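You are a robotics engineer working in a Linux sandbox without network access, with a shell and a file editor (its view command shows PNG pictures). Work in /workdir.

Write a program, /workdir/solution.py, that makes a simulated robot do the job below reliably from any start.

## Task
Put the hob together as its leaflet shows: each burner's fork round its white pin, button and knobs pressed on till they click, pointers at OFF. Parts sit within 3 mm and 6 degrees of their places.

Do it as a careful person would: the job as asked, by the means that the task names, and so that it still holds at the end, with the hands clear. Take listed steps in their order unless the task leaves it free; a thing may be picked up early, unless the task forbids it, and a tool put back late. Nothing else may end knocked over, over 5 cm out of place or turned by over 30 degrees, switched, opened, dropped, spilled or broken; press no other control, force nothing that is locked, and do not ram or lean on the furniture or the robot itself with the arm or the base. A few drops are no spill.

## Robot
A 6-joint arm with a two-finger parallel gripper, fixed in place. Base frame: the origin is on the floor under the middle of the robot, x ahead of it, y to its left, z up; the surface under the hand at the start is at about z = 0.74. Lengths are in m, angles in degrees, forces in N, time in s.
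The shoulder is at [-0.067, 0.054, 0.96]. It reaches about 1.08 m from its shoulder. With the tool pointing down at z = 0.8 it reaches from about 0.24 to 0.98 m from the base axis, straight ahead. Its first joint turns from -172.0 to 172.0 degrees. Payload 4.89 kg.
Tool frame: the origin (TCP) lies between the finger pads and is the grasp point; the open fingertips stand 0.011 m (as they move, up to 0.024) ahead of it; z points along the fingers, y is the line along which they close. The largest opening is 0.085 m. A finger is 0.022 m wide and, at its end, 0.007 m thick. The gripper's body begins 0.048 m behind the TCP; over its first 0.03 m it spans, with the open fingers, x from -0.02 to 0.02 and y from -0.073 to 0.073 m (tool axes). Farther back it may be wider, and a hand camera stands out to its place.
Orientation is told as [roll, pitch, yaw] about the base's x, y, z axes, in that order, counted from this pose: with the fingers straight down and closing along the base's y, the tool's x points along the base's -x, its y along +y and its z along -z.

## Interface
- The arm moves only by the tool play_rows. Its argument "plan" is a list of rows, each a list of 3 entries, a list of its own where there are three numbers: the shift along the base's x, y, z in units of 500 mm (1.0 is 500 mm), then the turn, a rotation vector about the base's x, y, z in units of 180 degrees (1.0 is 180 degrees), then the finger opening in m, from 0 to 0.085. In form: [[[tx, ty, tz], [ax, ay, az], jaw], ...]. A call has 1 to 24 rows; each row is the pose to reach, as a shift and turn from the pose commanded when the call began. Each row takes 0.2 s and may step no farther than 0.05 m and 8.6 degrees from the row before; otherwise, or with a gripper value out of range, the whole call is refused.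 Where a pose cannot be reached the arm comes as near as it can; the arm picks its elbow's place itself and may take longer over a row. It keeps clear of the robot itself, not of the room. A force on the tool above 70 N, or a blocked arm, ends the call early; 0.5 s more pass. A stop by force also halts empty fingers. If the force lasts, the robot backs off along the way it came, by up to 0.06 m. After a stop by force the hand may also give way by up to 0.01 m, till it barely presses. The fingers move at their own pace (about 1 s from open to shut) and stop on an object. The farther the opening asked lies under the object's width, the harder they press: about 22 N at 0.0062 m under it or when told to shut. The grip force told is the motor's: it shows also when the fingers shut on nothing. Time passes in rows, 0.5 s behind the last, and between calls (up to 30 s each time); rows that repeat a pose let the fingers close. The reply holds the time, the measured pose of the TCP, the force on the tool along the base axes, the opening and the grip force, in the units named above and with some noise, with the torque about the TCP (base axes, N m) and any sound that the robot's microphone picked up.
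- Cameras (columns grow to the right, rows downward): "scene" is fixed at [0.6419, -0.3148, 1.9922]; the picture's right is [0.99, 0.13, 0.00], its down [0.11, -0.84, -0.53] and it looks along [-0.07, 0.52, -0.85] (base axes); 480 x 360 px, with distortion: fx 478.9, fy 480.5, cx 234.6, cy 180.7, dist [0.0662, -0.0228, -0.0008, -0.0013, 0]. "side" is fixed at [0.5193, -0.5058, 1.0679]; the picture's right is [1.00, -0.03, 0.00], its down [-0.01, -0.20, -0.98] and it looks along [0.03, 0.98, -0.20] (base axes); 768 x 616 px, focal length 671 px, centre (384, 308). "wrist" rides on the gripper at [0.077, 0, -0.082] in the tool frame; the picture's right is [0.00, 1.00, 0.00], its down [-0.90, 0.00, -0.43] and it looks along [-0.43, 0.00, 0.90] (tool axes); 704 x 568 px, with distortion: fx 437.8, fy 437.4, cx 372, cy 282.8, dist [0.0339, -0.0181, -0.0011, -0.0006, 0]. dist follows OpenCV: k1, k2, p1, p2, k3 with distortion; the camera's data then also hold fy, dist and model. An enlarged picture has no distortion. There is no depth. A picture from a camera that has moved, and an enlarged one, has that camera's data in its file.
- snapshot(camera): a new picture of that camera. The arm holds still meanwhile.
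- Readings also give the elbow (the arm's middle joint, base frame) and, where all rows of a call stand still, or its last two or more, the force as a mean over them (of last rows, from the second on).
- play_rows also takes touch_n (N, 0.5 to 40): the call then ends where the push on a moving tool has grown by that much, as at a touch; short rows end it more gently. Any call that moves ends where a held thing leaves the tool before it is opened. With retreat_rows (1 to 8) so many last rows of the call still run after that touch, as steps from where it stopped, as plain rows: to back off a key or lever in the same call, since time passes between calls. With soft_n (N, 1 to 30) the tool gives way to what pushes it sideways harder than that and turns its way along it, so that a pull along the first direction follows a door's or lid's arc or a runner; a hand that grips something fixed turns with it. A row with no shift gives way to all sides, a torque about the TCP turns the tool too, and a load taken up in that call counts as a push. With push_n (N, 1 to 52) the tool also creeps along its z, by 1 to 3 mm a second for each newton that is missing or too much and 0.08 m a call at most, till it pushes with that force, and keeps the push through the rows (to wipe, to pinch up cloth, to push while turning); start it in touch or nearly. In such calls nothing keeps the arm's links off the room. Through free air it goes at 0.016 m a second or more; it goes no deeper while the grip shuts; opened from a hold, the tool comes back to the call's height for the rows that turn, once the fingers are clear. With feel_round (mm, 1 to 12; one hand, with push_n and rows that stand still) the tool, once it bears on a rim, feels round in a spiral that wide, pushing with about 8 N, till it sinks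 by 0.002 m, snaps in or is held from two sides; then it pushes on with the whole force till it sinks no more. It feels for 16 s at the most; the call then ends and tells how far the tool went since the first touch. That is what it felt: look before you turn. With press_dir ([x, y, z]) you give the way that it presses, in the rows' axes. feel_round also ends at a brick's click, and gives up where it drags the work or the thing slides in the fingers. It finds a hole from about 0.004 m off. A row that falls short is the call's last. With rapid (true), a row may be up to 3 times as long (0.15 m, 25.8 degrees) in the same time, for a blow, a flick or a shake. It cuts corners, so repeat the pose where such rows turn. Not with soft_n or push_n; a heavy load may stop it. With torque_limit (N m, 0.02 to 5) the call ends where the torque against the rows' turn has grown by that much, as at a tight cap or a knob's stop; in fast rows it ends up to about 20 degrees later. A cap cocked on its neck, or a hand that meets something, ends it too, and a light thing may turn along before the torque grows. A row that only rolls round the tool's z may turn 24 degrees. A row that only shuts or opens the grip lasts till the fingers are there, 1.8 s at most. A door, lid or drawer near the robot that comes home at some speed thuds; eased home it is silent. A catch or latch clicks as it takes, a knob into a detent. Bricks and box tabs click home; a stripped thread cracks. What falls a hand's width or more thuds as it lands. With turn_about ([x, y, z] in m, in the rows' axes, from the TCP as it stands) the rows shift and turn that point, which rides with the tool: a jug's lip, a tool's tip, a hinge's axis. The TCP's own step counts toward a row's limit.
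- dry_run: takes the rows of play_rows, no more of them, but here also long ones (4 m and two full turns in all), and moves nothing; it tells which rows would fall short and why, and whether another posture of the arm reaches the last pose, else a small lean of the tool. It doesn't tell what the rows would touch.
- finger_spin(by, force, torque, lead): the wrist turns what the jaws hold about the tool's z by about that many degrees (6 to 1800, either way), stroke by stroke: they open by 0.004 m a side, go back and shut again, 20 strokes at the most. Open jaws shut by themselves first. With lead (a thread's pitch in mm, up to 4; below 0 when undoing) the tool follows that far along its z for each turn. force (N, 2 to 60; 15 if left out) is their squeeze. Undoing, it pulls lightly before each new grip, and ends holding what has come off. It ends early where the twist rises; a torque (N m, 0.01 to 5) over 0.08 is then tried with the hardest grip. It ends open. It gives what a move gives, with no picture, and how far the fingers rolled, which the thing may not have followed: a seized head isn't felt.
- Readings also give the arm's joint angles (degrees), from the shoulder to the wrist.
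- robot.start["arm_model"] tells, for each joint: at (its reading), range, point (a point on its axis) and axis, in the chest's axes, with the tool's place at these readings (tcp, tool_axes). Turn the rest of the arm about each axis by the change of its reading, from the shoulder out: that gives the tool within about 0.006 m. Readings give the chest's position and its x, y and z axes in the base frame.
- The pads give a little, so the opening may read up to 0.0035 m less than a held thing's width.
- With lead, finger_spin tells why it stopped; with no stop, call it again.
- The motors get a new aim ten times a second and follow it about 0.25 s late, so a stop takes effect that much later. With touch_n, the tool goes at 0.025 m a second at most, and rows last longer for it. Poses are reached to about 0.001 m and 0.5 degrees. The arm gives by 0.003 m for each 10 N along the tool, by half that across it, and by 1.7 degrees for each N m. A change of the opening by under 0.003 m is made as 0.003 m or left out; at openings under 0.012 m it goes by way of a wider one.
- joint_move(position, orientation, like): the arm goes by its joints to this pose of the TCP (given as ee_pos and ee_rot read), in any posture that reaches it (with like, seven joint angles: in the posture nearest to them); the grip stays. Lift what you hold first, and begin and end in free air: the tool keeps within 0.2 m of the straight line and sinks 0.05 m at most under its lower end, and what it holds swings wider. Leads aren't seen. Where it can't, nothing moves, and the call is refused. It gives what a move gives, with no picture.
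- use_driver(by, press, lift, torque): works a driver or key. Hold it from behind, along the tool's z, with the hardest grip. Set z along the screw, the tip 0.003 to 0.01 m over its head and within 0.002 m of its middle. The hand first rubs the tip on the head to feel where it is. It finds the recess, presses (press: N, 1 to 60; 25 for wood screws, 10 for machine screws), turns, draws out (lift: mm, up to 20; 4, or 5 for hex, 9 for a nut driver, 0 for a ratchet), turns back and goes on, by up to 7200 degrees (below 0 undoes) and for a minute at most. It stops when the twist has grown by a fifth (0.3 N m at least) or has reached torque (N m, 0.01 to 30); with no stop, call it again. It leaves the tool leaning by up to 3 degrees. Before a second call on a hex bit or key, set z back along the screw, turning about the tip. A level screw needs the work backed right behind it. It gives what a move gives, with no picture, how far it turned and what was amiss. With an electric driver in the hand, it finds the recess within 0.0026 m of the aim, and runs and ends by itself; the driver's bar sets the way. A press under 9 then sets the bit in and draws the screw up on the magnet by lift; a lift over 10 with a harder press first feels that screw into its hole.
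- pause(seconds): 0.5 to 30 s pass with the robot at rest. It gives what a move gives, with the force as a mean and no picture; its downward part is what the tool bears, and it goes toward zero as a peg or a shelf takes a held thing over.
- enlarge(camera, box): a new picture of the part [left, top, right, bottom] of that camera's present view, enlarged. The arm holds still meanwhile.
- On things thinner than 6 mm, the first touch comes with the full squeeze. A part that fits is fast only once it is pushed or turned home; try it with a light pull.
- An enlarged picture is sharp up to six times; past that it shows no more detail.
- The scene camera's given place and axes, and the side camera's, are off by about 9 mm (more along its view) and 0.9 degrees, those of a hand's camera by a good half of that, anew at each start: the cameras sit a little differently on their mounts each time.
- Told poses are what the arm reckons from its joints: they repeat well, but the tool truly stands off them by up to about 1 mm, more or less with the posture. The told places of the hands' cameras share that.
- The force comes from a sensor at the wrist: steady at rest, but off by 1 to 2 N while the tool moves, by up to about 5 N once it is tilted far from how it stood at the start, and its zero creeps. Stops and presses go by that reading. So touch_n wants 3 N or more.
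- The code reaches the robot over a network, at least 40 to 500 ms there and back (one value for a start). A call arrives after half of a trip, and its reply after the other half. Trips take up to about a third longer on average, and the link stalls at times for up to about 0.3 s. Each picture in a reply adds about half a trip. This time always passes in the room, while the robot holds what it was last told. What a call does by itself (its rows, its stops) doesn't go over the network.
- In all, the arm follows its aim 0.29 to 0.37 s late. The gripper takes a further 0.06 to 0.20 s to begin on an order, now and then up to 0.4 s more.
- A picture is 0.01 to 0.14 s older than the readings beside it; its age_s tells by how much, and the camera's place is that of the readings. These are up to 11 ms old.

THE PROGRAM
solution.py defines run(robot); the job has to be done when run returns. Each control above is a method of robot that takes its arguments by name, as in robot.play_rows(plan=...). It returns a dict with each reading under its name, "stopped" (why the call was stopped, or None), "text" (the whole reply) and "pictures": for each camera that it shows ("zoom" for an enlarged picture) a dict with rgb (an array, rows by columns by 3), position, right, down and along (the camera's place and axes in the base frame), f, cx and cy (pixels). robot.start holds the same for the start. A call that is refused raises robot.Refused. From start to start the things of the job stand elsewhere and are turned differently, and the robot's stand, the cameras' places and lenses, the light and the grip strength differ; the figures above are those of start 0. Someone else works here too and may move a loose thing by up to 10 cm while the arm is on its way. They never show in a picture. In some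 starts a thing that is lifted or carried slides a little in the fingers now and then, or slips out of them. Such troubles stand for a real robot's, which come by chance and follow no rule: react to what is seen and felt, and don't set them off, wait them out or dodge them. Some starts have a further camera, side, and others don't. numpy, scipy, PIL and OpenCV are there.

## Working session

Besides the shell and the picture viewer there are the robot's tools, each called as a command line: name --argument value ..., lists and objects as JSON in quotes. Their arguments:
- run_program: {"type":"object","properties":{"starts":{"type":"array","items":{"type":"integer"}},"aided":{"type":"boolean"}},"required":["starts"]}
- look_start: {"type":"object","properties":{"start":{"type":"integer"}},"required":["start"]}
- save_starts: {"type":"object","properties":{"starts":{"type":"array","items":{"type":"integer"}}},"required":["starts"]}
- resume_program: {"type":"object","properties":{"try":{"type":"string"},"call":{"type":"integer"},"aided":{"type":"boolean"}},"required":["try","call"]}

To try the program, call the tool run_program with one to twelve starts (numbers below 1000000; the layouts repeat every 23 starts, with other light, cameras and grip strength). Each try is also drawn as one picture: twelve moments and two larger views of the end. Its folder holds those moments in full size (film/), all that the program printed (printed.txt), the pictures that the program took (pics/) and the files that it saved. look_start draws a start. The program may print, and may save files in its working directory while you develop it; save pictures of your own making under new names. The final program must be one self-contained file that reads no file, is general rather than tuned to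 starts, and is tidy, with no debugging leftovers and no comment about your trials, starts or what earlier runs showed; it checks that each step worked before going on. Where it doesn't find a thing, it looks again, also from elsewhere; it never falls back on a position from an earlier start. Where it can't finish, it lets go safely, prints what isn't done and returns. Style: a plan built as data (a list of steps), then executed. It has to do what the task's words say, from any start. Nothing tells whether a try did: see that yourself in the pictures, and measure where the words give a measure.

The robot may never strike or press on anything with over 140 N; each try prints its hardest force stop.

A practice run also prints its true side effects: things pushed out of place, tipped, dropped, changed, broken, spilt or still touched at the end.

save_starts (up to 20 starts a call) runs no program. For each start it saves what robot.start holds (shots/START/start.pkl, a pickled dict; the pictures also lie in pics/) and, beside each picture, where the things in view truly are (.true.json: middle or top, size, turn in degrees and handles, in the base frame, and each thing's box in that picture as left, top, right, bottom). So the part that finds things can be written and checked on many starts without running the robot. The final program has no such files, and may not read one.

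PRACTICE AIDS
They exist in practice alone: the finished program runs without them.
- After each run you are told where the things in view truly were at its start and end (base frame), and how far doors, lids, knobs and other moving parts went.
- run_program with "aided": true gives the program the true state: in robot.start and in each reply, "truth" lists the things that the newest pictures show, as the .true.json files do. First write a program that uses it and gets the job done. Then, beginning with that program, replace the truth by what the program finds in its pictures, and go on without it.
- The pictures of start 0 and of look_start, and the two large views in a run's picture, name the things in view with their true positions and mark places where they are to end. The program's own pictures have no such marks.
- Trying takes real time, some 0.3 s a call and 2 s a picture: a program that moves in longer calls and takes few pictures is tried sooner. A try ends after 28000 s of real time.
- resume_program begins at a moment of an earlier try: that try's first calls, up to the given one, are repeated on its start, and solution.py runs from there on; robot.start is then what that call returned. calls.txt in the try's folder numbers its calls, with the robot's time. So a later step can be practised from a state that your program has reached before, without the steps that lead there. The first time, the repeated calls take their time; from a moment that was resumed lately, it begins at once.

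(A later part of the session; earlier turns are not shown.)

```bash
        self.scene.loose = [other for other in self.scene.loose if other is not part]
        self.lost.append((part.kind, part.centre))
        self.disturbed |= self.scene.on_hob(part.centre, part.kind.radius)

    # ---- picking up and putting down

    def pick(self, grasp):
        """Pick up a part, looking at it twice on the way."""
        arm, scene, part, kind = self.arm, self.scene, grasp.part, grasp.part.kind
        dev(' pick', kind.name, part.pose[:3, 3] / MM, 'lean', round(lean(part.pose)), 'yaw', round(tool_yaw(part.pose @ grasp.hold)), 'tilt', round(180 - lean(grasp.hold)), 'open', grasp.opening, 'cost', round(grasp.cost, 2))  # DEV
        planned, flat = part.pose, scene.lies_flat(part)
        self.travel(planned @ grasp.hold, grasp.opening)
        scene.update(arm.look())
        if part not in scene.loose:
            self.lose(part)
            raise Trouble("the part is no longer where it was")
        dev('  seen', delta(planned, part.pose))  # DEV
        if Planner(scene, arm.chain, part).cost(part.pose, grasp.hold, grasp.opening) >= BLOCKED:
            raise Trouble("the fingers have no room")
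        arm.move(part.pose @ frame(UP * (kind.height - grasp.grip.lowest + 0.012)) @ grasp.hold, 0.025)
        slack = (1.5, 1.5, 0.5, 0.3, 0.3, 2) if flat else (1.5, 1.5, 1, 1.5, 1.5, 2)
        fit = fit_shape([arm.look()], kind.shape if flat else kind.near, part.pose, slack, (2, 1, 0.6))
        dev('  close', round(fit.score, 2), round(fit.seen, 2), delta(part.pose, fit.pose))  # DEV
        self.lose(part)
        if fit.score < (0.55 if flat else 0.35):
            raise Trouble("the part is no longer as it was")
        target = fit.pose @ grasp.hold
        if arm.probe(target, 6) and np.linalg.norm(arm.pose[:3, 3] - target[:3, 3]) > 0.002:
            raise Trouble("the fingers met something on the way down")
        arm.set_jaw(0.0)
        dev('  width', round(arm.opening / MM, 1))  # DEV
        if abs(arm.opening - grasp.grip.width) > 0.003:
            arm.set_jaw(grasp.opening)
            raise Trouble("the fingers missed the part")
        self.lost.pop()
        if flat:
            scene.spots.append(Part(kind, fit.pose))
        self.grasp, self.in_hand = grasp, inverse(arm.pose) @ fit.pose
        arm.least_opening = grasp.grip.width - 0.004
        self.rise()
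        self.check_grip(arm.look())

    def check_grip(self, view):
        """Measure how the part sits in the fingers; it may have slid along the pads."""
        shape, guess = self.grasp.part.kind.near, view.hand @ self.in_hand
        pads = view.hand @ frame((0, 0, fingertip(self.grasp.grip.width) - 0.005))
        fit = fit_shape([view], shape, guess, (0.7, 0.7, 0.4, 0.6, 0.6, 1.2), (1.2, 0.7, 0.5), pads)
        dev('  grip', round(fit.score, 2), round(fit.seen, 2), delta(guess, fit.pose))  # DEV
        for wanted, shifts, drops, swings in ((0.75, (-3, 0, 3), (0, 3), (-7, 0, 7)),
                                              (0.5, (-9, -4, 0, 4, 9), (-3, 2, 7), (-22, -11, 0, 11, 22))):
            if fit.score < wanted:
                slid = [pads @ frame((x * MM, 0, z * MM), turn("y", a)) for x in shifts for z in drops for a in swings]
                best = best_fit(fit_shape([view], shape, s @ inverse(pads) @ guess, (4, 0.7, 4, 1, 6, 4), (3, 1.5, 0.8, 0.5), s)
                                for s in slid)
                if best.score > fit.score + 0.12:
                    dev('  SLID', round(best.score, 2), round(best.seen, 2), 'tool', delta(self.in_hand, inverse(view.hand) @ best.pose))  # DEV
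                    fit = best
        if fit.score < 0.35:
            raise Trouble("the part has shifted in the fingers")
        self.in_hand = inverse(view.hand) @ fit.pose

    def let_go(self):
        """Open the fingers and lift them clear."""
        opening, self.grasp = self.grasp.opening, None
        self.arm.least_opening = -1.0
        self.arm.set_jaw(opening)
        self.rise()

    def put_aside(self):
        """Set the held part down on the table, turned much as it is to be on the hob."""
        arm, scene, kind = self.arm, self.scene, self.grasp.part.kind
        planner, spot = Planner(scene, arm.chain), scene.free_spot(kind)
        spot = spot @ spun(heading(scene.hob[:3, 1]))
        _, spin = min((planner.cost(spot @ spun(a), inverse(self.in_hand), self.grasp.opening) + abs(a) / 180, a)
                      for a in range(-180, 180, 15))
        target = spot @ spun(spin) @ inverse(self.in_hand)
        dev(' aside', kind.name, spot[:3, 3] / MM, spin)  # DEV
        self.travel(target)
        arm.move(raised(target, 0.03), 0.015)
        arm.probe(raised(target, -0.008), 5)
        self.lost.append((kind, self.held(arm.pose).centre))
        self.let_go()

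    # ---- fitting

    def bring(self, step):
        """Carry the held part to just above its seat; returns the seat's pose."""
        arm, scene, spin = self.arm, self.scene, spun(self.grasp.spin)
        for _ in range(3):
            self.travel(step.place(scene.hob) @ spin @ inverse(self.in_hand))
            view = arm.look()
            self.check_grip(view)
            hob = self.track_hob(view)
            if hob is not None:
                break
            self.find_hob_again()
        else:
            raise Trouble("the hob could not be made out")
        seat = step.place(hob) @ spin
        hover = raised(seat, (step.lead_in + 8) * MM)
        for _ in range(3):
            hold = inverse(self.in_hand)
            if Planner(scene, arm.chain).cost(seat, hold, self.grasp.opening, True) >= BLOCKED:
                raise Trouble("the part is held awkwardly")
            arm.move(hover @ hold, 0.015)
            self.check_grip(arm.look())
            offset = inverse(hover) @ arm.pose @ self.in_hand
            if np.hypot(*offset[:2, 3]) < 1.5 * MM and lean(offset) < 1.5:
                break
        return seat

    def push_home(self, step, seat):
        """Lower the held part and push it onto its seat; True if it gets there."""
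        arm, hold = self.arm, inverse(self.in_hand)
        arm.move(raised(seat, (step.lead_in + 4) * MM) @ hold, 0.015)
        arm.clicked = False
        for force in step.pushes:
            arm.probe(raised(seat, -(3 + 0.45 * force) * MM) @ hold, force)
            gap = self.held(arm.pose).pose[2, 3] - seat[2, 3]
            dev('  push', force, delta(seat, arm.pose @ self.in_hand), arm.force, arm.clicked)  # DEV
            if arm.clicked or gap < (-1.5 if step.clicks else 1.2) * MM:
                return True
            if force > 10 and gap > 4 * MM:
                return False
        return step.clicks and gap < 3 * MM

    def press_on(self, step):
        """Press a part that has not clicked with the shut fingers; True if it clicks or is home already."""
        arm, top = self.arm, raised(step.place(self.scene.hob), step.kind.height)
        planner = Planner(self.scene, arm.chain)
        holds = [tool_pose(UP * fingertip(0), yaw) for yaw in range(0, 360, 30)]
        pose = top @ min(holds, key=lambda hold: planner.cost(top, hold, 0.0, True))
        self.travel(pose, 0.0)
        arm.move(raised(pose, 0.012), 0.015)
        for force in (10, 20, 30):
            arm.probe(raised(pose, -(3 + 0.45 * force) * MM), force)
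            gap = arm.pose[2, 3] - pose[2, 3]
            dev('  press', force, round(gap / MM, 1), arm.clicked)  # DEV
            if arm.clicked:
                break
        self.rise()
        return arm.clicked or abs(gap) < 0.9 * MM

    def sits(self, step, views):
        """Whether the pictures show a step's part on its seat."""
        kind, seat = step.kind, step.place(self.scene.hob)
        views = [copy.copy(view) for view in views]
        for view in views:
            for other in self.scene.above(step):
                self.scene.seated(other).hide(view)
        fit = fit_shape(views, kind.near, seat, (2, 2, 2, 3, 3, 3), (2, 1.2, 0.7))
        offset = inverse(seat) @ fit.pose
        dev('  sits', step.label, len(views), round(fit.score, 2), round(fit.seen, 2), delta(np.eye(4), offset))  # DEV
        return (fit.score > 0.45 and np.hypot(*offset[:2, 3]) < 2.2 * MM and abs(offset[2, 3]) < 1.7 * MM
                and lean(offset) < (1.2 if kind is SUPPORT else 3.5) and (not kind.period or abs(heading(offset[:, 0])) < 4))

    def verify(self, step, views=()):
        """Look at a step's part from several sides; if it is not on its seat, the step is undone."""
        scene, views = self.scene, list(views)
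        part = scene.seated(step)
        for swing in (75, -75, 0, 40, -40):
            yaw = self.bearing(part.centre) + swing
            if all(abs(wrap(tool_yaw(view.hand) - yaw)) > 35 for view in views):
                view = self.look_at(part.centre, yaw, 0.11 + 2 * step.kind.radius)
                views += [view] if view else []
                if view and len(views) > 1 and self.sits(step, views):
                    return
        scene.loose += [scene.seated(other) for other in scene.above(step)]
        scene.fitted = [other for other in scene.fitted if other is not step and other not in scene.above(step)]
        self.lose(part)
        raise Trouble(f"the {step.label} is not on its seat")

    def fit_on(self, step):
        """Bring the held part to its seat, push it home, let go and check it."""
        for x, y in NUDGES:
            if self.push_home(step, frame((x * MM, y * MM, 0)) @ self.bring(step)):
                break
        else:
            raise Trouble("the part does not go home")
        part = self.held(self.arm.pose)
        self.scene.fitted.append(step)
        self.let_go()
        self.verify(step, [self.arm.look()])
        if step.clicks and not self.arm.clicked and not self.press_on(step):
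            self.scene.fitted.remove(step)
            self.lose(part)
            raise Trouble("the part does not click")

    def inspect(self):
        """Check all fitted parts that can be seen."""
        views = list(islice(self.look_round(self.scene.bench[:3, 3] + UP * HOB_HEIGHT, 0.3), 3))
        if any(self.track_hob(view) is None for view in views):
            self.find_hob_again()
        for step in self.scene.fitted:
            if all(other.kind is SUPPORT for other in self.scene.above(step)) and not self.sits(step, views):
                self.verify(step)
        self.disturbed = False

    # ---- carrying out the plan

    def fetch(self, step):
        """Pick up a part for a step. False if it had to be set down again, to be held in another way."""
        scene, seat = self.scene, step.place(self.scene.hob)
        if not any(part.kind is step.kind for part in scene.loose):
            self.find(step.kind)
            return False
        parts = sorted((part for part in scene.loose if part.kind is step.kind), key=lambda p: flat_distance(p.pose, seat))
        for part in parts:
            grasp = Planner(scene, self.arm.chain, part).grasp(part, seat)
            if grasp.cost < BLOCKED:
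                self.pick(grasp)
                return True
        self.move_aside(parts[0])
        return False

    def move_aside(self, part):
        grasp = Planner(self.scene, self.arm.chain, part).grasp(part)
        if grasp.cost >= BLOCKED:
            self.lose(part)
            raise Trouble(f"the {part.kind.name} cannot be got at")
        self.pick(grasp)
        self.put_aside()

    def advance(self, step):
        """Do the next thing that is needed; `step` is the first one that is not done, or None."""
        scene = self.scene
        strays = [part for part in scene.loose if not scene.lies_flat(part)] if scene else []
        if not scene:
            self.find_hob()
            self.survey(KINDS)
        elif self.grasp:
            self.put_aside()
        elif self.lost:
            kind, point = self.lost.pop()
            if kind in scene.missing():
                self.find(kind, point)
        elif strays:
            self.move_aside(max(strays, key=lambda part: part.centre[2]))
        elif self.disturbed or not step:
            self.inspect()
            return not step
        elif self.fetch(step):
            self.fit_on(step)
        return False

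    def to_do(self):
        return [step for step in PLAN if not self.scene or step not in self.scene.fitted]

    def carry_out(self):
        """Work through the plan. True if all of it is done and has been checked."""
        rounds = dict.fromkeys(PLAN + [None], 0)
        while True:
            step = next(iter(self.to_do()), None)
            rounds[step] += 1
            if rounds[step] > 4 * SETBACKS:
                return False
            try:
                dev(step.label if step else 'end')  # DEV
                if self.advance(step):
                    return True
            except (Trouble, self.robot.Refused) as trouble:
                print(f"{step.label if step else 'last check'}: {trouble}")
                dev('TROUBLE', trouble)  # DEV
                if self.grasp and self.arm.opening < self.arm.least_opening or isinstance(trouble, Dropped) and self.grasp:
                    self.lose(self.held(self.arm.pose))
                    self.grasp, self.arm.least_opening = None, -1.0


def run(robot):
    job = Job(robot)
    _REC['job'] = job  # DEV
    done = job.carry_out()
    print("The hob is assembled." if done else "Not done: " + ", ".join(step.label for step in job.to_do()))
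EOF
sed -i 's/^from dataclasses import dataclass$/from dataclasses import dataclass\nfrom functools import lru_cache\nfrom itertools import islice/' dev/p1_geom.py
sed -i 's/^def gripper_points/@lru_cache(maxsize=None)\ndef gripper_points/' dev/p2_models.py
python3 - <<'EOF'
f='/workdir/dev/dev_tail.py'
s=open(f).read()
s=s.replace('''    print(f"[{_REC['n']}]", *a)''','''    print(f"[{_REC['n']}]", *a, file=_REC.get('file'), flush=True)''')
s=s.replace("    t = _time.time()\n","    t = _time.time()\n    _REC['file'] = open('log.txt', 'w')\n")
s=s.replace("_REC['job'].scene.hob","_REC['job'].scene and _REC['job'].scene.hob")
s=s.replace("rep.get('stopped'), rep.get('ee_pos')","str(rep.get('stopped'))[:50], rep.get('ee_pos')")
open(f,'w').write(s)
EOF
dev/build.sh; python3 -m pyflakes solution.py 2>&1 | head
```

```text
python3.13: No module named pyflakes
```

run_program --starts '[9,13]'

```text
start 9: the program ran to its end; ended at 475 s after 294 calls; force stops 0; side effects: none; picture: runs/011_start9/film.png
truly, at the start (base frame, m): tabletop hob middle [0.412, 0.7, 0.783], turned -52.0 degrees; small burner base middle [0.431, 0.373, 0.751], turned 173.0 degrees; small flame ring middle [0.199, 0.632, 0.748], turned -37.0 degrees; small burner cap middle [0.1, 0.855, 0.747], turned 11.0 degrees; pan support middle [0.183, 0.984, 0.766], turned -88.0 degrees; large burner base middle [-0.004, 0.921, 0.751], turned -169.0 degrees; large flame ring middle [0.54, 0.29, 0.748], turned -39.0 degrees; large burner cap middle [0.502, 0.441, 0.747], turned -41.0 degrees; pan support middle [0.699, 0.419, 0.766], turned -18.0 degrees; hob knob middle [0.107, 0.7, 0.753], turned -125.0 degrees; hob knob middle [0.359, 0.486, 0.753], turned 145.0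 degrees; igniter button middle [0.302, 0.548, 0.748], turned 115.0 degrees
truly, at the end (base frame, m): tabletop hob middle [0.412, 0.7, 0.783], turned -52.0 degrees; small burner base middle [0.383, 0.789, 0.806], turned -52.0 degrees; small flame ring middle [0.377, 0.784, 0.82], turned -45.0 degrees; small burner cap middle [0.377, 0.784, 0.83], turned 5.0 degrees; pan support middle [0.377, 0.785, 0.821], turned -141.0 degrees; large burner base middle [0.492, 0.65, 0.806], turned -52.0 degrees; large flame ring middle [0.486, 0.646, 0.82], turned 1.0 degrees; large burner cap middle [0.486, 0.646, 0.83], turned -21.0 degrees; pan support middle [0.487, 0.647, 0.821], turned 39.0 degrees; hob knob middle [0.28, 0.708, 0.809], turned -52.0 degrees; hob knob middle [0.39, 0.57, 0.809], turned -52.0 degrees; igniter button middle [0.335, 0.639, 0.804], turned 108.0 degrees; hob leaflet middle [0.539, 1.0, 0.873], turned -49.0 degrees
large burner base: the part is held awkwardly
pan support of the large burner: the part is no longer where it was
The hob is assembled.
real 242 cpu 45

start 13: the program ran to its end; ended at 396 s after 249 calls; force stops 0; side effects: none; picture: runs/011_start13/film.png
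truly, at the start (base frame, m): tabletop hob middle [0.488, 0.586, 0.783], turned -48.0 degrees; small burner base middle [0.605, 0.236, 0.751], turned -134.0 degrees; small flame ring middle [0.135, 0.718, 0.748], turned -17.0 degrees; small burner cap middle [0.196, 0.609, 0.747], turned 174.0 degrees; pan support middle [0.366, 0.896, 0.766], turned 55.0 degrees; large burner base middle [0.262, 0.733, 0.751], turned -121.0 degrees; large flame ring middle [0.759, 0.215, 0.748], turned -65.0 degrees; large burner cap middle [0.564, 0.332, 0.747], turned -50.0 degrees; pan support middle [0.782, 0.434, 0.766], turned -61.0 degrees; hob knob middle [0.263, 0.506, 0.753], turned 128.0 degrees; hob knob middle [0.44, 0.344, 0.753], turned -26.0 degrees; igniter button middle [0.332, 0.456, 0.748], turned 50.0 degrees
truly, at the end (base frame, m): tabletop hob middle [0.488, 0.586, 0.783], turned -48.0 degrees; small burner base middle [0.452, 0.672, 0.806], turned -47.0 degrees; small flame ring middle [0.447, 0.667, 0.82], turned -48.0 degrees; small burner cap middle [0.447, 0.667, 0.83], turned 156.0 degrees; pan support middle [0.448, 0.667, 0.821], turned 133.0 degrees; large burner base middle [0.571, 0.542, 0.806], turned -48.0 degrees; large flame ring middle [0.567, 0.538, 0.82], turned -23.0 degrees; large burner cap middle [0.566, 0.537, 0.83], turned 23.0 degrees; pan support middle [0.566, 0.537, 0.821], turned -138.0 degrees; hob knob middle [0.357, 0.584, 0.809], turned -48.0 degrees; hob knob middle [0.476, 0.454, 0.809], turned -47.0 degrees; igniter button middle [0.416, 0.519, 0.804], turned 48.0 degrees; hob leaflet middle [0.774, 0.768, 0.873], turned -49.0 degrees
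The hob is assembled.
real 196 cpu 24
```

```bash
cd /workdir; ls; ls dev runs; wc -l dev/*.py solution.py; cat dev/build.sh
```

```text
__pycache__
dev
dev_v1
pics
runs
shots
solution.py
start0
dev:
all.py
ba2.py
ba_hob.py
base.py
build.sh
col.py
dev_tail.py
e1.py
e2.py
e3.py
e4.py
hobfit.py
kin.py
mont.py
p1_geom.py
p2_models.py
p3_vision.py
p4_find.py
p5_arm.py
p6_scene.py
p7_job.py
rp.py
shapefit.py
sol.py
t.py
t_off.py
vis0.py
x3.npy

runs:
003_start0
004_start3
005_start3
006_start3
007_start0
008_start0
009_start3
010_start0
010_start1
010_start10
010_start11
010_start12
010_start2
010_start4
010_start5
010_start6
010_start7
010_start8
010_start9
011_start13
011_start9
  1541 dev/all.py
    81 dev/ba2.py
    39 dev/ba_hob.py
    37 dev/base.py
    15 dev/col.py
    44 dev/dev_tail.py
    15 dev/e1.py
    19 dev/e2.py
    23 dev/e3.py
    34 dev/e4.py
    39 dev/hobfit.py
    23 dev/kin.py
     8 dev/mont.py
   101 dev/p1_geom.py
   197 dev/p2_models.py
   202 dev/p3_vision.py
   190 dev/p4_find.py
   214 dev/p5_arm.py
   129 dev/p6_scene.py
   508 dev/p7_job.py
    50 dev/rp.py
    82 dev/shapefit.py
  1585 dev/sol.py
     5 dev/t.py
    25 dev/t_off.py
    44 dev/vis0.py
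  1585 solution.py
  6835 total
#!/bin/bash
cd /workdir
cat dev/p1_geom.py dev/p2_models.py dev/p3_vision.py dev/p4_find.py dev/p5_arm.py dev/p6_scene.py dev/p7_job.py > dev/all.py
if [ "$1" = final ]; then grep -v '# DEV$' dev/all.py > solution.py; else cat dev/all.py dev/dev_tail.py > solution.py; fi
cat dev/all.py dev/dev_tail.py > dev/sol.py
python3 -m py_compile solution.py
```

```bash
cd /workdir; cat dev/p1_geom.py dev/p2_models.py
```

```text
"""Assemble the tabletop hob as its leaflet shows.

Order: burner bases, flame rings, caps, igniter button, knobs, pan supports.
Every pose is measured by fitting a shape model to the edges in the wrist
camera's pictures; that camera is calibrated on the hob at the start.
Lengths are in metres, angles in degrees unless a rotation vector is meant.
"""
import copy
import re
from dataclasses import dataclass
from functools import lru_cache
from itertools import islice

import cv2
import numpy as np
from scipy.optimize import least_squares
from scipy.spatial.transform import Rotation

MM = 0.001
UP = np.array([0.0, 0.0, 1.0])


# ---------------------------------------------------------------- geometry

def frame(position=(0, 0, 0), rotation=np.eye(3)):
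    pose = np.eye(4)
    pose[:3, :3], pose[:3, 3] = rotation, position
    return pose


def turn(axis, degrees):
    return Rotation.from_euler(axis, degrees, degrees=True).as_matrix()


def upright(position, yaw=0.0):
    return frame(position, turn("z", yaw))


def spun(yaw):
    return upright((0, 0, 0), yaw)


def twist(six):
    return frame(six[:3], cv2.Rodrigues(np.asarray(six[3:], float))[0])


def apply(pose, points):
    return np.asarray(points, float) @ pose[:3, :3].T + pose[:3, 3]


def raised(pose, height):
    return frame(UP * height) @ pose


def inverse(pose):
    return np.linalg.inv(pose)


def wrap(angle, period=360.0):
    return (angle + period / 2) % period - period / 2


def heading(vector):
    return float(np.degrees(np.arctan2(vector[1], vector[0])))


def direction(angle):
    return turn("z", angle)[:, 0]


def lean(pose):
    return float(np.degrees(np.arccos(np.clip(pose[2, 2], -1, 1))))


def flat_distance(a, b):
    return float(np.hypot(*(a[:2, 3] - b[:2, 3])))


def circle(radius, z, centre=(0, 0), count=48):
    a = np.arange(count) * 2 * np.pi / count
    return np.c_[centre[0] + radius * np.cos(a), centre[1] + radius * np.sin(a), np.full(count, z)]


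def lathe(profile, centre=(0, 0), count=48):
    return np.vstack([circle(r, z, centre, count) for r, z in profile])


def box(xs, ys, zs):
    return np.array([(x, y, z) for x in xs for y in ys for z in zs], float)


def line_marks(corners, per_side=1):
    """Points and tangents along a closed outline that runs anticlockwise."""
    corners = np.asarray(corners, float)
    sides = np.roll(corners, -1, axis=0) - corners
    shares = (np.arange(per_side) + 1.0) / (per_side + 1) if per_side > 1 else [0.0]
    points = np.vstack([corners + s * sides for s in shares])
    if per_side == 1:
        sides = sides + np.roll(sides, 1, axis=0)
    return points, np.tile(sides, (len(shares), 1))


# ------------------------------------------------- shapes (written in mm)

# Colour steps met when an edge is crossed outwards, as weights of red, green and blue.
DARK_INSIDE = (0, 1, 0)
LIGHT_INSIDE = (0, -1, 0)
RED_INSIDE = (-0.6, 1, 0)
BRASS_INSIDE = (-0.5, 0, 1)
ANY_CHANGE = (0, 0, 0)


class Shape:
    """Convex solids, whose joint outline is looked for, and marks drawn on them."""

    def __init__(self, solids, step=None, marks=(), spacing=1.5):
        self.solids = [s * MM for s in solids]
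        self.outlined = step is not None
        self.step = step
        self.marks = [(points * MM, tangents * MM, kind) for (points, tangents), kind in marks]
        self.spacing = spacing * MM


class Grip:
    """A way to hold a part: the width between the fingers, the fingertips' lowest height, the height
    and radius at which they bear, and the hand's possible yaws."""

    def __init__(self, width, lowest, bearing, yaws, radius=0.0, most_tilt=21, drawback=0.0):
        self.width, self.lowest, self.bearing, self.radius = width * MM, lowest * MM, bearing * MM, radius * MM
        self.yaws, self.most_tilt, self.drawback = yaws, most_tilt, drawback


@dataclass(eq=False)
class Kind:
    """A kind of part. Its origin is the middle of its underside; x is its fork, pointer or arm."""
    name: str
    radius: float
    height: float
    shape: Shape
    colour: str
    patch: tuple            # height, then the rings that show the colour and those that don't
    grips: list
    hub: Shape = None       # the round portion alone
    near: Shape = None      # with the details that show only from close by
    period: float = 0.0     # the turn after which it looks the same; 0 if round
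    probes: tuple = None    # points that tell its turn: inside, beside, colour weights

    def __post_init__(self):
        self.radius, self.height = self.radius * MM, self.height * MM
        self.hub, self.near = self.hub or self.shape, self.near or self.shape
        self.centre = UP * self.height / 2
        self.points = np.vstack(self.shape.solids)


def burner_base(name, r):
    body = [lathe([(r, 9), (r, 21.5)]), lathe([(r - 10.3, 0), (r - 10.3, 9)], count=24)]
    rims = [(line_marks(circle(r, 21.5, count=64)), ANY_CHANGE), (line_marks(circle(8, 16.7, count=32)), DARK_INSIDE)]
    prongs = []
    for a, b in ((3.85, 7), (-7, -3.85)):
        points, tangents = line_marks([(r + 5, a, 16.5), (r + 13.7, a, 16.5), (r + 13.7, b, 16.5), (r + 5, b, 16.5)], 5)
        keep = points[:, 0] > r + 5.1
        prongs.append(((points[keep], tangents[keep]), ANY_CHANGE))
    fork = box((r - 2, r + 14), (-7, 7), (9, 16.5))
    along = (r + 7, r + 9, r + 11, r + 13)
    probes = box(along, (-5.4, 5.4), (16.5,)), box(along, (-10.5, 0, 10.5), (16.5,)), (1, -0.6, 0)
    grip = Grip(2 * r, 11, 16.5, [a + b for a in (0, 180) for b in range(-36, 37, 12)])
    return Kind(name, r, 21.5, Shape(body + [fork], None, rims + prongs), "dark", (17, [(0, 7)], [(10, 16)]), [grip],
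                hub=Shape(body, None, rims), period=360, probes=probes)


def flame_ring(name, r):
    body = [lathe([(r, 4.75), (r, 16)])]
    return Kind(name, r, 16, Shape(body, BRASS_INSIDE), "brass", (12, [(0, r - 2)], [(r + 3, r + 7)]),
                [Grip(2 * r, 6.3, 11, [0])],
                near=Shape(body, BRASS_INSIDE, [(line_marks(circle(r, 16, count=72)), ANY_CHANGE)], spacing=2.0))


def burner_cap(name, r):
    body = [lathe([(r, 4), (r, 11.4), (0.7 * r, 12.5), (0.3 * r, 13.3)])]
    return Kind(name, r, 13.5, Shape(body, DARK_INSIDE), "dark", (9, [(r - 12, r - 1)], [(r + 3, r + 8)]),
                [Grip(2 * r, 3, 7.7, [0])],
                near=Shape(body, ANY_CHANGE, [(line_marks(circle(r, 11.4, count=96)), DARK_INSIDE)], spacing=2.5))


def igniter_button():
    shape = Shape([lathe([(10, 0), (10, 15), (8, 17)], count=32)], RED_INSIDE, spacing=1.0)
    return Kind("igniter button", 10, 17, shape, "red", (9, [(0, 9)], [(15, 20)]), [Grip(20, 4, 9.5, [0])])


def hob_knob():
    disc = lathe([(17.55, 0), (17.55, 10.4), (16, 12)])
    bar = np.vstack([box((-15.5 + a, 15.5 - a), (-5.9 + b, 5.9 - b), (12, 27.4 - c))
                     for a, b, c in ((0, 1.5, 1.5), (1.5, 0, 1.5), (1.5, 1.5, 0), (0.65, 0.65, 0.65))])
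    pointer = line_marks([(14, 0, 27.4), (0.9, 3.8, 27.4), (0.9, -3.8, 27.4)], 8)
    probes = box((3, 5, 7, 9), (-1, 1), (27.4,)), box((-9, -5, -2), (-2, 2), (27.4,)), (0, 1, 0)
    grips = [Grip(12.7, 13, 20, [0, 180]), Grip(35, 3, 7, range(0, 360, 30), most_tilt=14, drawback=3)]
    return Kind("knob", 17.5, 27.4, Shape([disc, bar], DARK_INSIDE, [(pointer, LIGHT_INSIDE)]), "dark",
                (8, [(0, 16)], [(23, 29)]), grips, hub=Shape([disc], DARK_INSIDE), period=360, probes=probes)


def pan_support():
    count = 36
    rims = lathe([(66, 9.7), (66, 19.7), (74.2, 9.7), (74.2, 19.7)], count=count).reshape(4, count, 3)
    ring = [np.vstack([rims[:, k], rims[:, (k + 1) % count]]) for k in range(count)]
    arm = [box((26.3, 74.2), (-2.7, 2.7), (44.3, 52.3)), box((65.8, 74.2), (-2.7, 2.7), (19.7, 52.3)),
           lathe([(3.2, 0), (4.2, 1), (4.2, 9.7)], (70, 0), 12)]
    quarters = [turn("z", 90 * k).T for k in range(4)]
    along = np.arange(30, 62, 4)
    probes = (np.vstack([box(along, (0,), (48,)) @ q for q in quarters]),
              np.vstack([box(along, (-12, 12), (48,)) @ q for q in quarters]), (0, -1, 0))
    shape = Shape(ring + [solid @ q for q in quarters for solid in arm], DARK_INSIDE, spacing=3.5)
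    return Kind("pan support", 74.2, 52.3, shape, "dark", (15, [(67, 73)], [(54, 60), (81, 86)]),
                [Grip(5.6, 34, 48.3, [0, 180], radius=41, most_tilt=42)],
                hub=Shape(ring, DARK_INSIDE, spacing=3.5), period=90, probes=probes)


SMALL_BASE, LARGE_BASE = burner_base("small burner base", 23), burner_base("large burner base", 29)
SMALL_RING, LARGE_RING = flame_ring("small flame ring", 22), flame_ring("large flame ring", 28)
SMALL_CAP, LARGE_CAP = burner_cap("small burner cap", 23), burner_cap("large burner cap", 29)
BUTTON, KNOB, SUPPORT = igniter_button(), hob_knob(), pan_support()
KINDS = (SMALL_BASE, LARGE_BASE, SMALL_RING, LARGE_RING, SMALL_CAP, LARGE_CAP, BUTTON, KNOB, SUPPORT)

# The hob's origin is on its top, midway between the burners; y points to the pins and to OFF.
TABLE_Z = 0.74
HOB_HEIGHT = 0.055
HOB_X, HOB_Y = (-180, 180), (-155, 85)
SMALL, LARGE, CONTROLS = -88, 88, -123
DISCS = ((SMALL, 49), (LARGE, 55))
SOCKETS = [(x + a, b) for x in (SMALL, LARGE) for a in (-49.5, 49.5) for b in (-49.5, 49.5)]
POSTS = ([((SMALL, 0), 25, 11.5), ((LARGE, 0), 31, 11.5), ((SMALL, 32), 2.5, 31), ((LARGE, 38), 2.5, 31),
          ((SMALL, CONTROLS), 3, 10), ((0, CONTROLS), 4, 9), ((LARGE, CONTROLS), 3, 10)]
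         + [(at, 9.5, 4.6) for at in SOCKETS])
HOB = Shape([lathe([(9.5, 0), (9.05, 4.55)], at, 24) for at in SOCKETS], DARK_INSIDE,
            [(line_marks(circle(r, 0, (x, 0), 72)), DARK_INSIDE) for x, r in DISCS], spacing=3.0)
HOB_BODY = box(HOB_X, HOB_Y, (-HOB_HEIGHT / MM, 0)) * MM

FULLY_OPEN = 0.085


def fingertip(opening):
    """How far the fingertips stand ahead of the TCP; they swing on a link."""
    return np.sqrt(0.057 ** 2 - (opening / 2 - 0.006) ** 2) - 0.0329


def gripper_solids(opening, margin=0.0):
    """Pads, fingers, knuckles and body, in the tool frame."""
    tip, inner, m = fingertip(opening) / MM + margin, opening / 2 / MM, margin
    solids = [box((-20, 20), (-40, 40), (-48, -90))]
    for side in (1, -1):
        pad = box((-11 - m, 11 + m), (inner - m, inner + 7.5 + m), (tip, tip - 38))
        finger = box((-8 - m, 8 + m), (inner, inner + 12.5 + m), (tip - 6, tip - 42))
        knuckle = np.vstack([box((-15 - m, 15 + m), (inner - m, inner + 14), (tip - 37,)),
                             box((-15 - m, 15 + m), (inner + 31 + m,), (tip - 43,)),
                             box((-20, 20), (6, 64 + inner / 4), (-70,))])
        solids += [solid * (1, side, 1) for solid in (pad, finger, knuckle)]
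    return [solid * MM for solid in solids]


@lru_cache(maxsize=None)
def gripper_points(opening):
    """Points all over the gripper and its camera, for clearance checks."""
    solids = gripper_solids(opening) + [box((70, 110), (-18, 18), (-70, -110)) * MM, box((-56,), (-18, 18), (-72,)) * MM]
    shares = np.linspace(0, 1, 5)[:, None, None]
    points = []
    for solid in solids:
        first, second = np.triu_indices(len(solid), 1)
        points.append((solid[first] * shares + solid[second] * (1 - shares)).reshape(-1, 3))
    return np.unique(np.vstack(points).round(4), axis=0)


# -------------------------------------------------------------------- plan

@dataclass(eq=False)
class Step:
    label: str
    kind: Kind
    seat: tuple             # x, y, z (mm) and turn of the part in the hob's frame
    lead_in: float          # mm above the seat at which the part is still free
    pushes: tuple = (5, 12)  # N, tried one after another until the part is home
    clicks: bool = False

    def place(self, hob):
        return hob @ upright(np.array(self.seat[:3]) * MM, self.seat[3])


PLAN = [
    Step("small burner base", SMALL_BASE, (SMALL, 0, 0, 90), 22),
    Step("large burner base", LARGE_BASE, (LARGE, 0, 0, 90), 22),
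    Step("small flame ring", SMALL_RING, (SMALL, 0, 17, 0), 5),
    Step("large flame ring", LARGE_RING, (LARGE, 0, 17, 0), 5),
    Step("small burner cap", SMALL_CAP, (SMALL, 0, 28.6, 0), 5),
    Step("large burner cap", LARGE_CAP, (LARGE, 0, 28.6, 0), 5),
    Step("igniter button", BUTTON, (0, CONTROLS, -0.5, 0), 10, (5, 10, 14), clicks=True),
    Step("left knob", KNOB, (SMALL, CONTROLS, 0, 90), 10, (5, 12, 20, 30), clicks=True),
    Step("right knob", KNOB, (LARGE, CONTROLS, 0, 90), 10, (5, 12, 20, 30), clicks=True),
    Step("pan support of the small burner", SUPPORT, (SMALL, 0, 0, 45), 5),
    Step("pan support of the large burner", SUPPORT, (LARGE, 0, 0, 45), 5),
]
```

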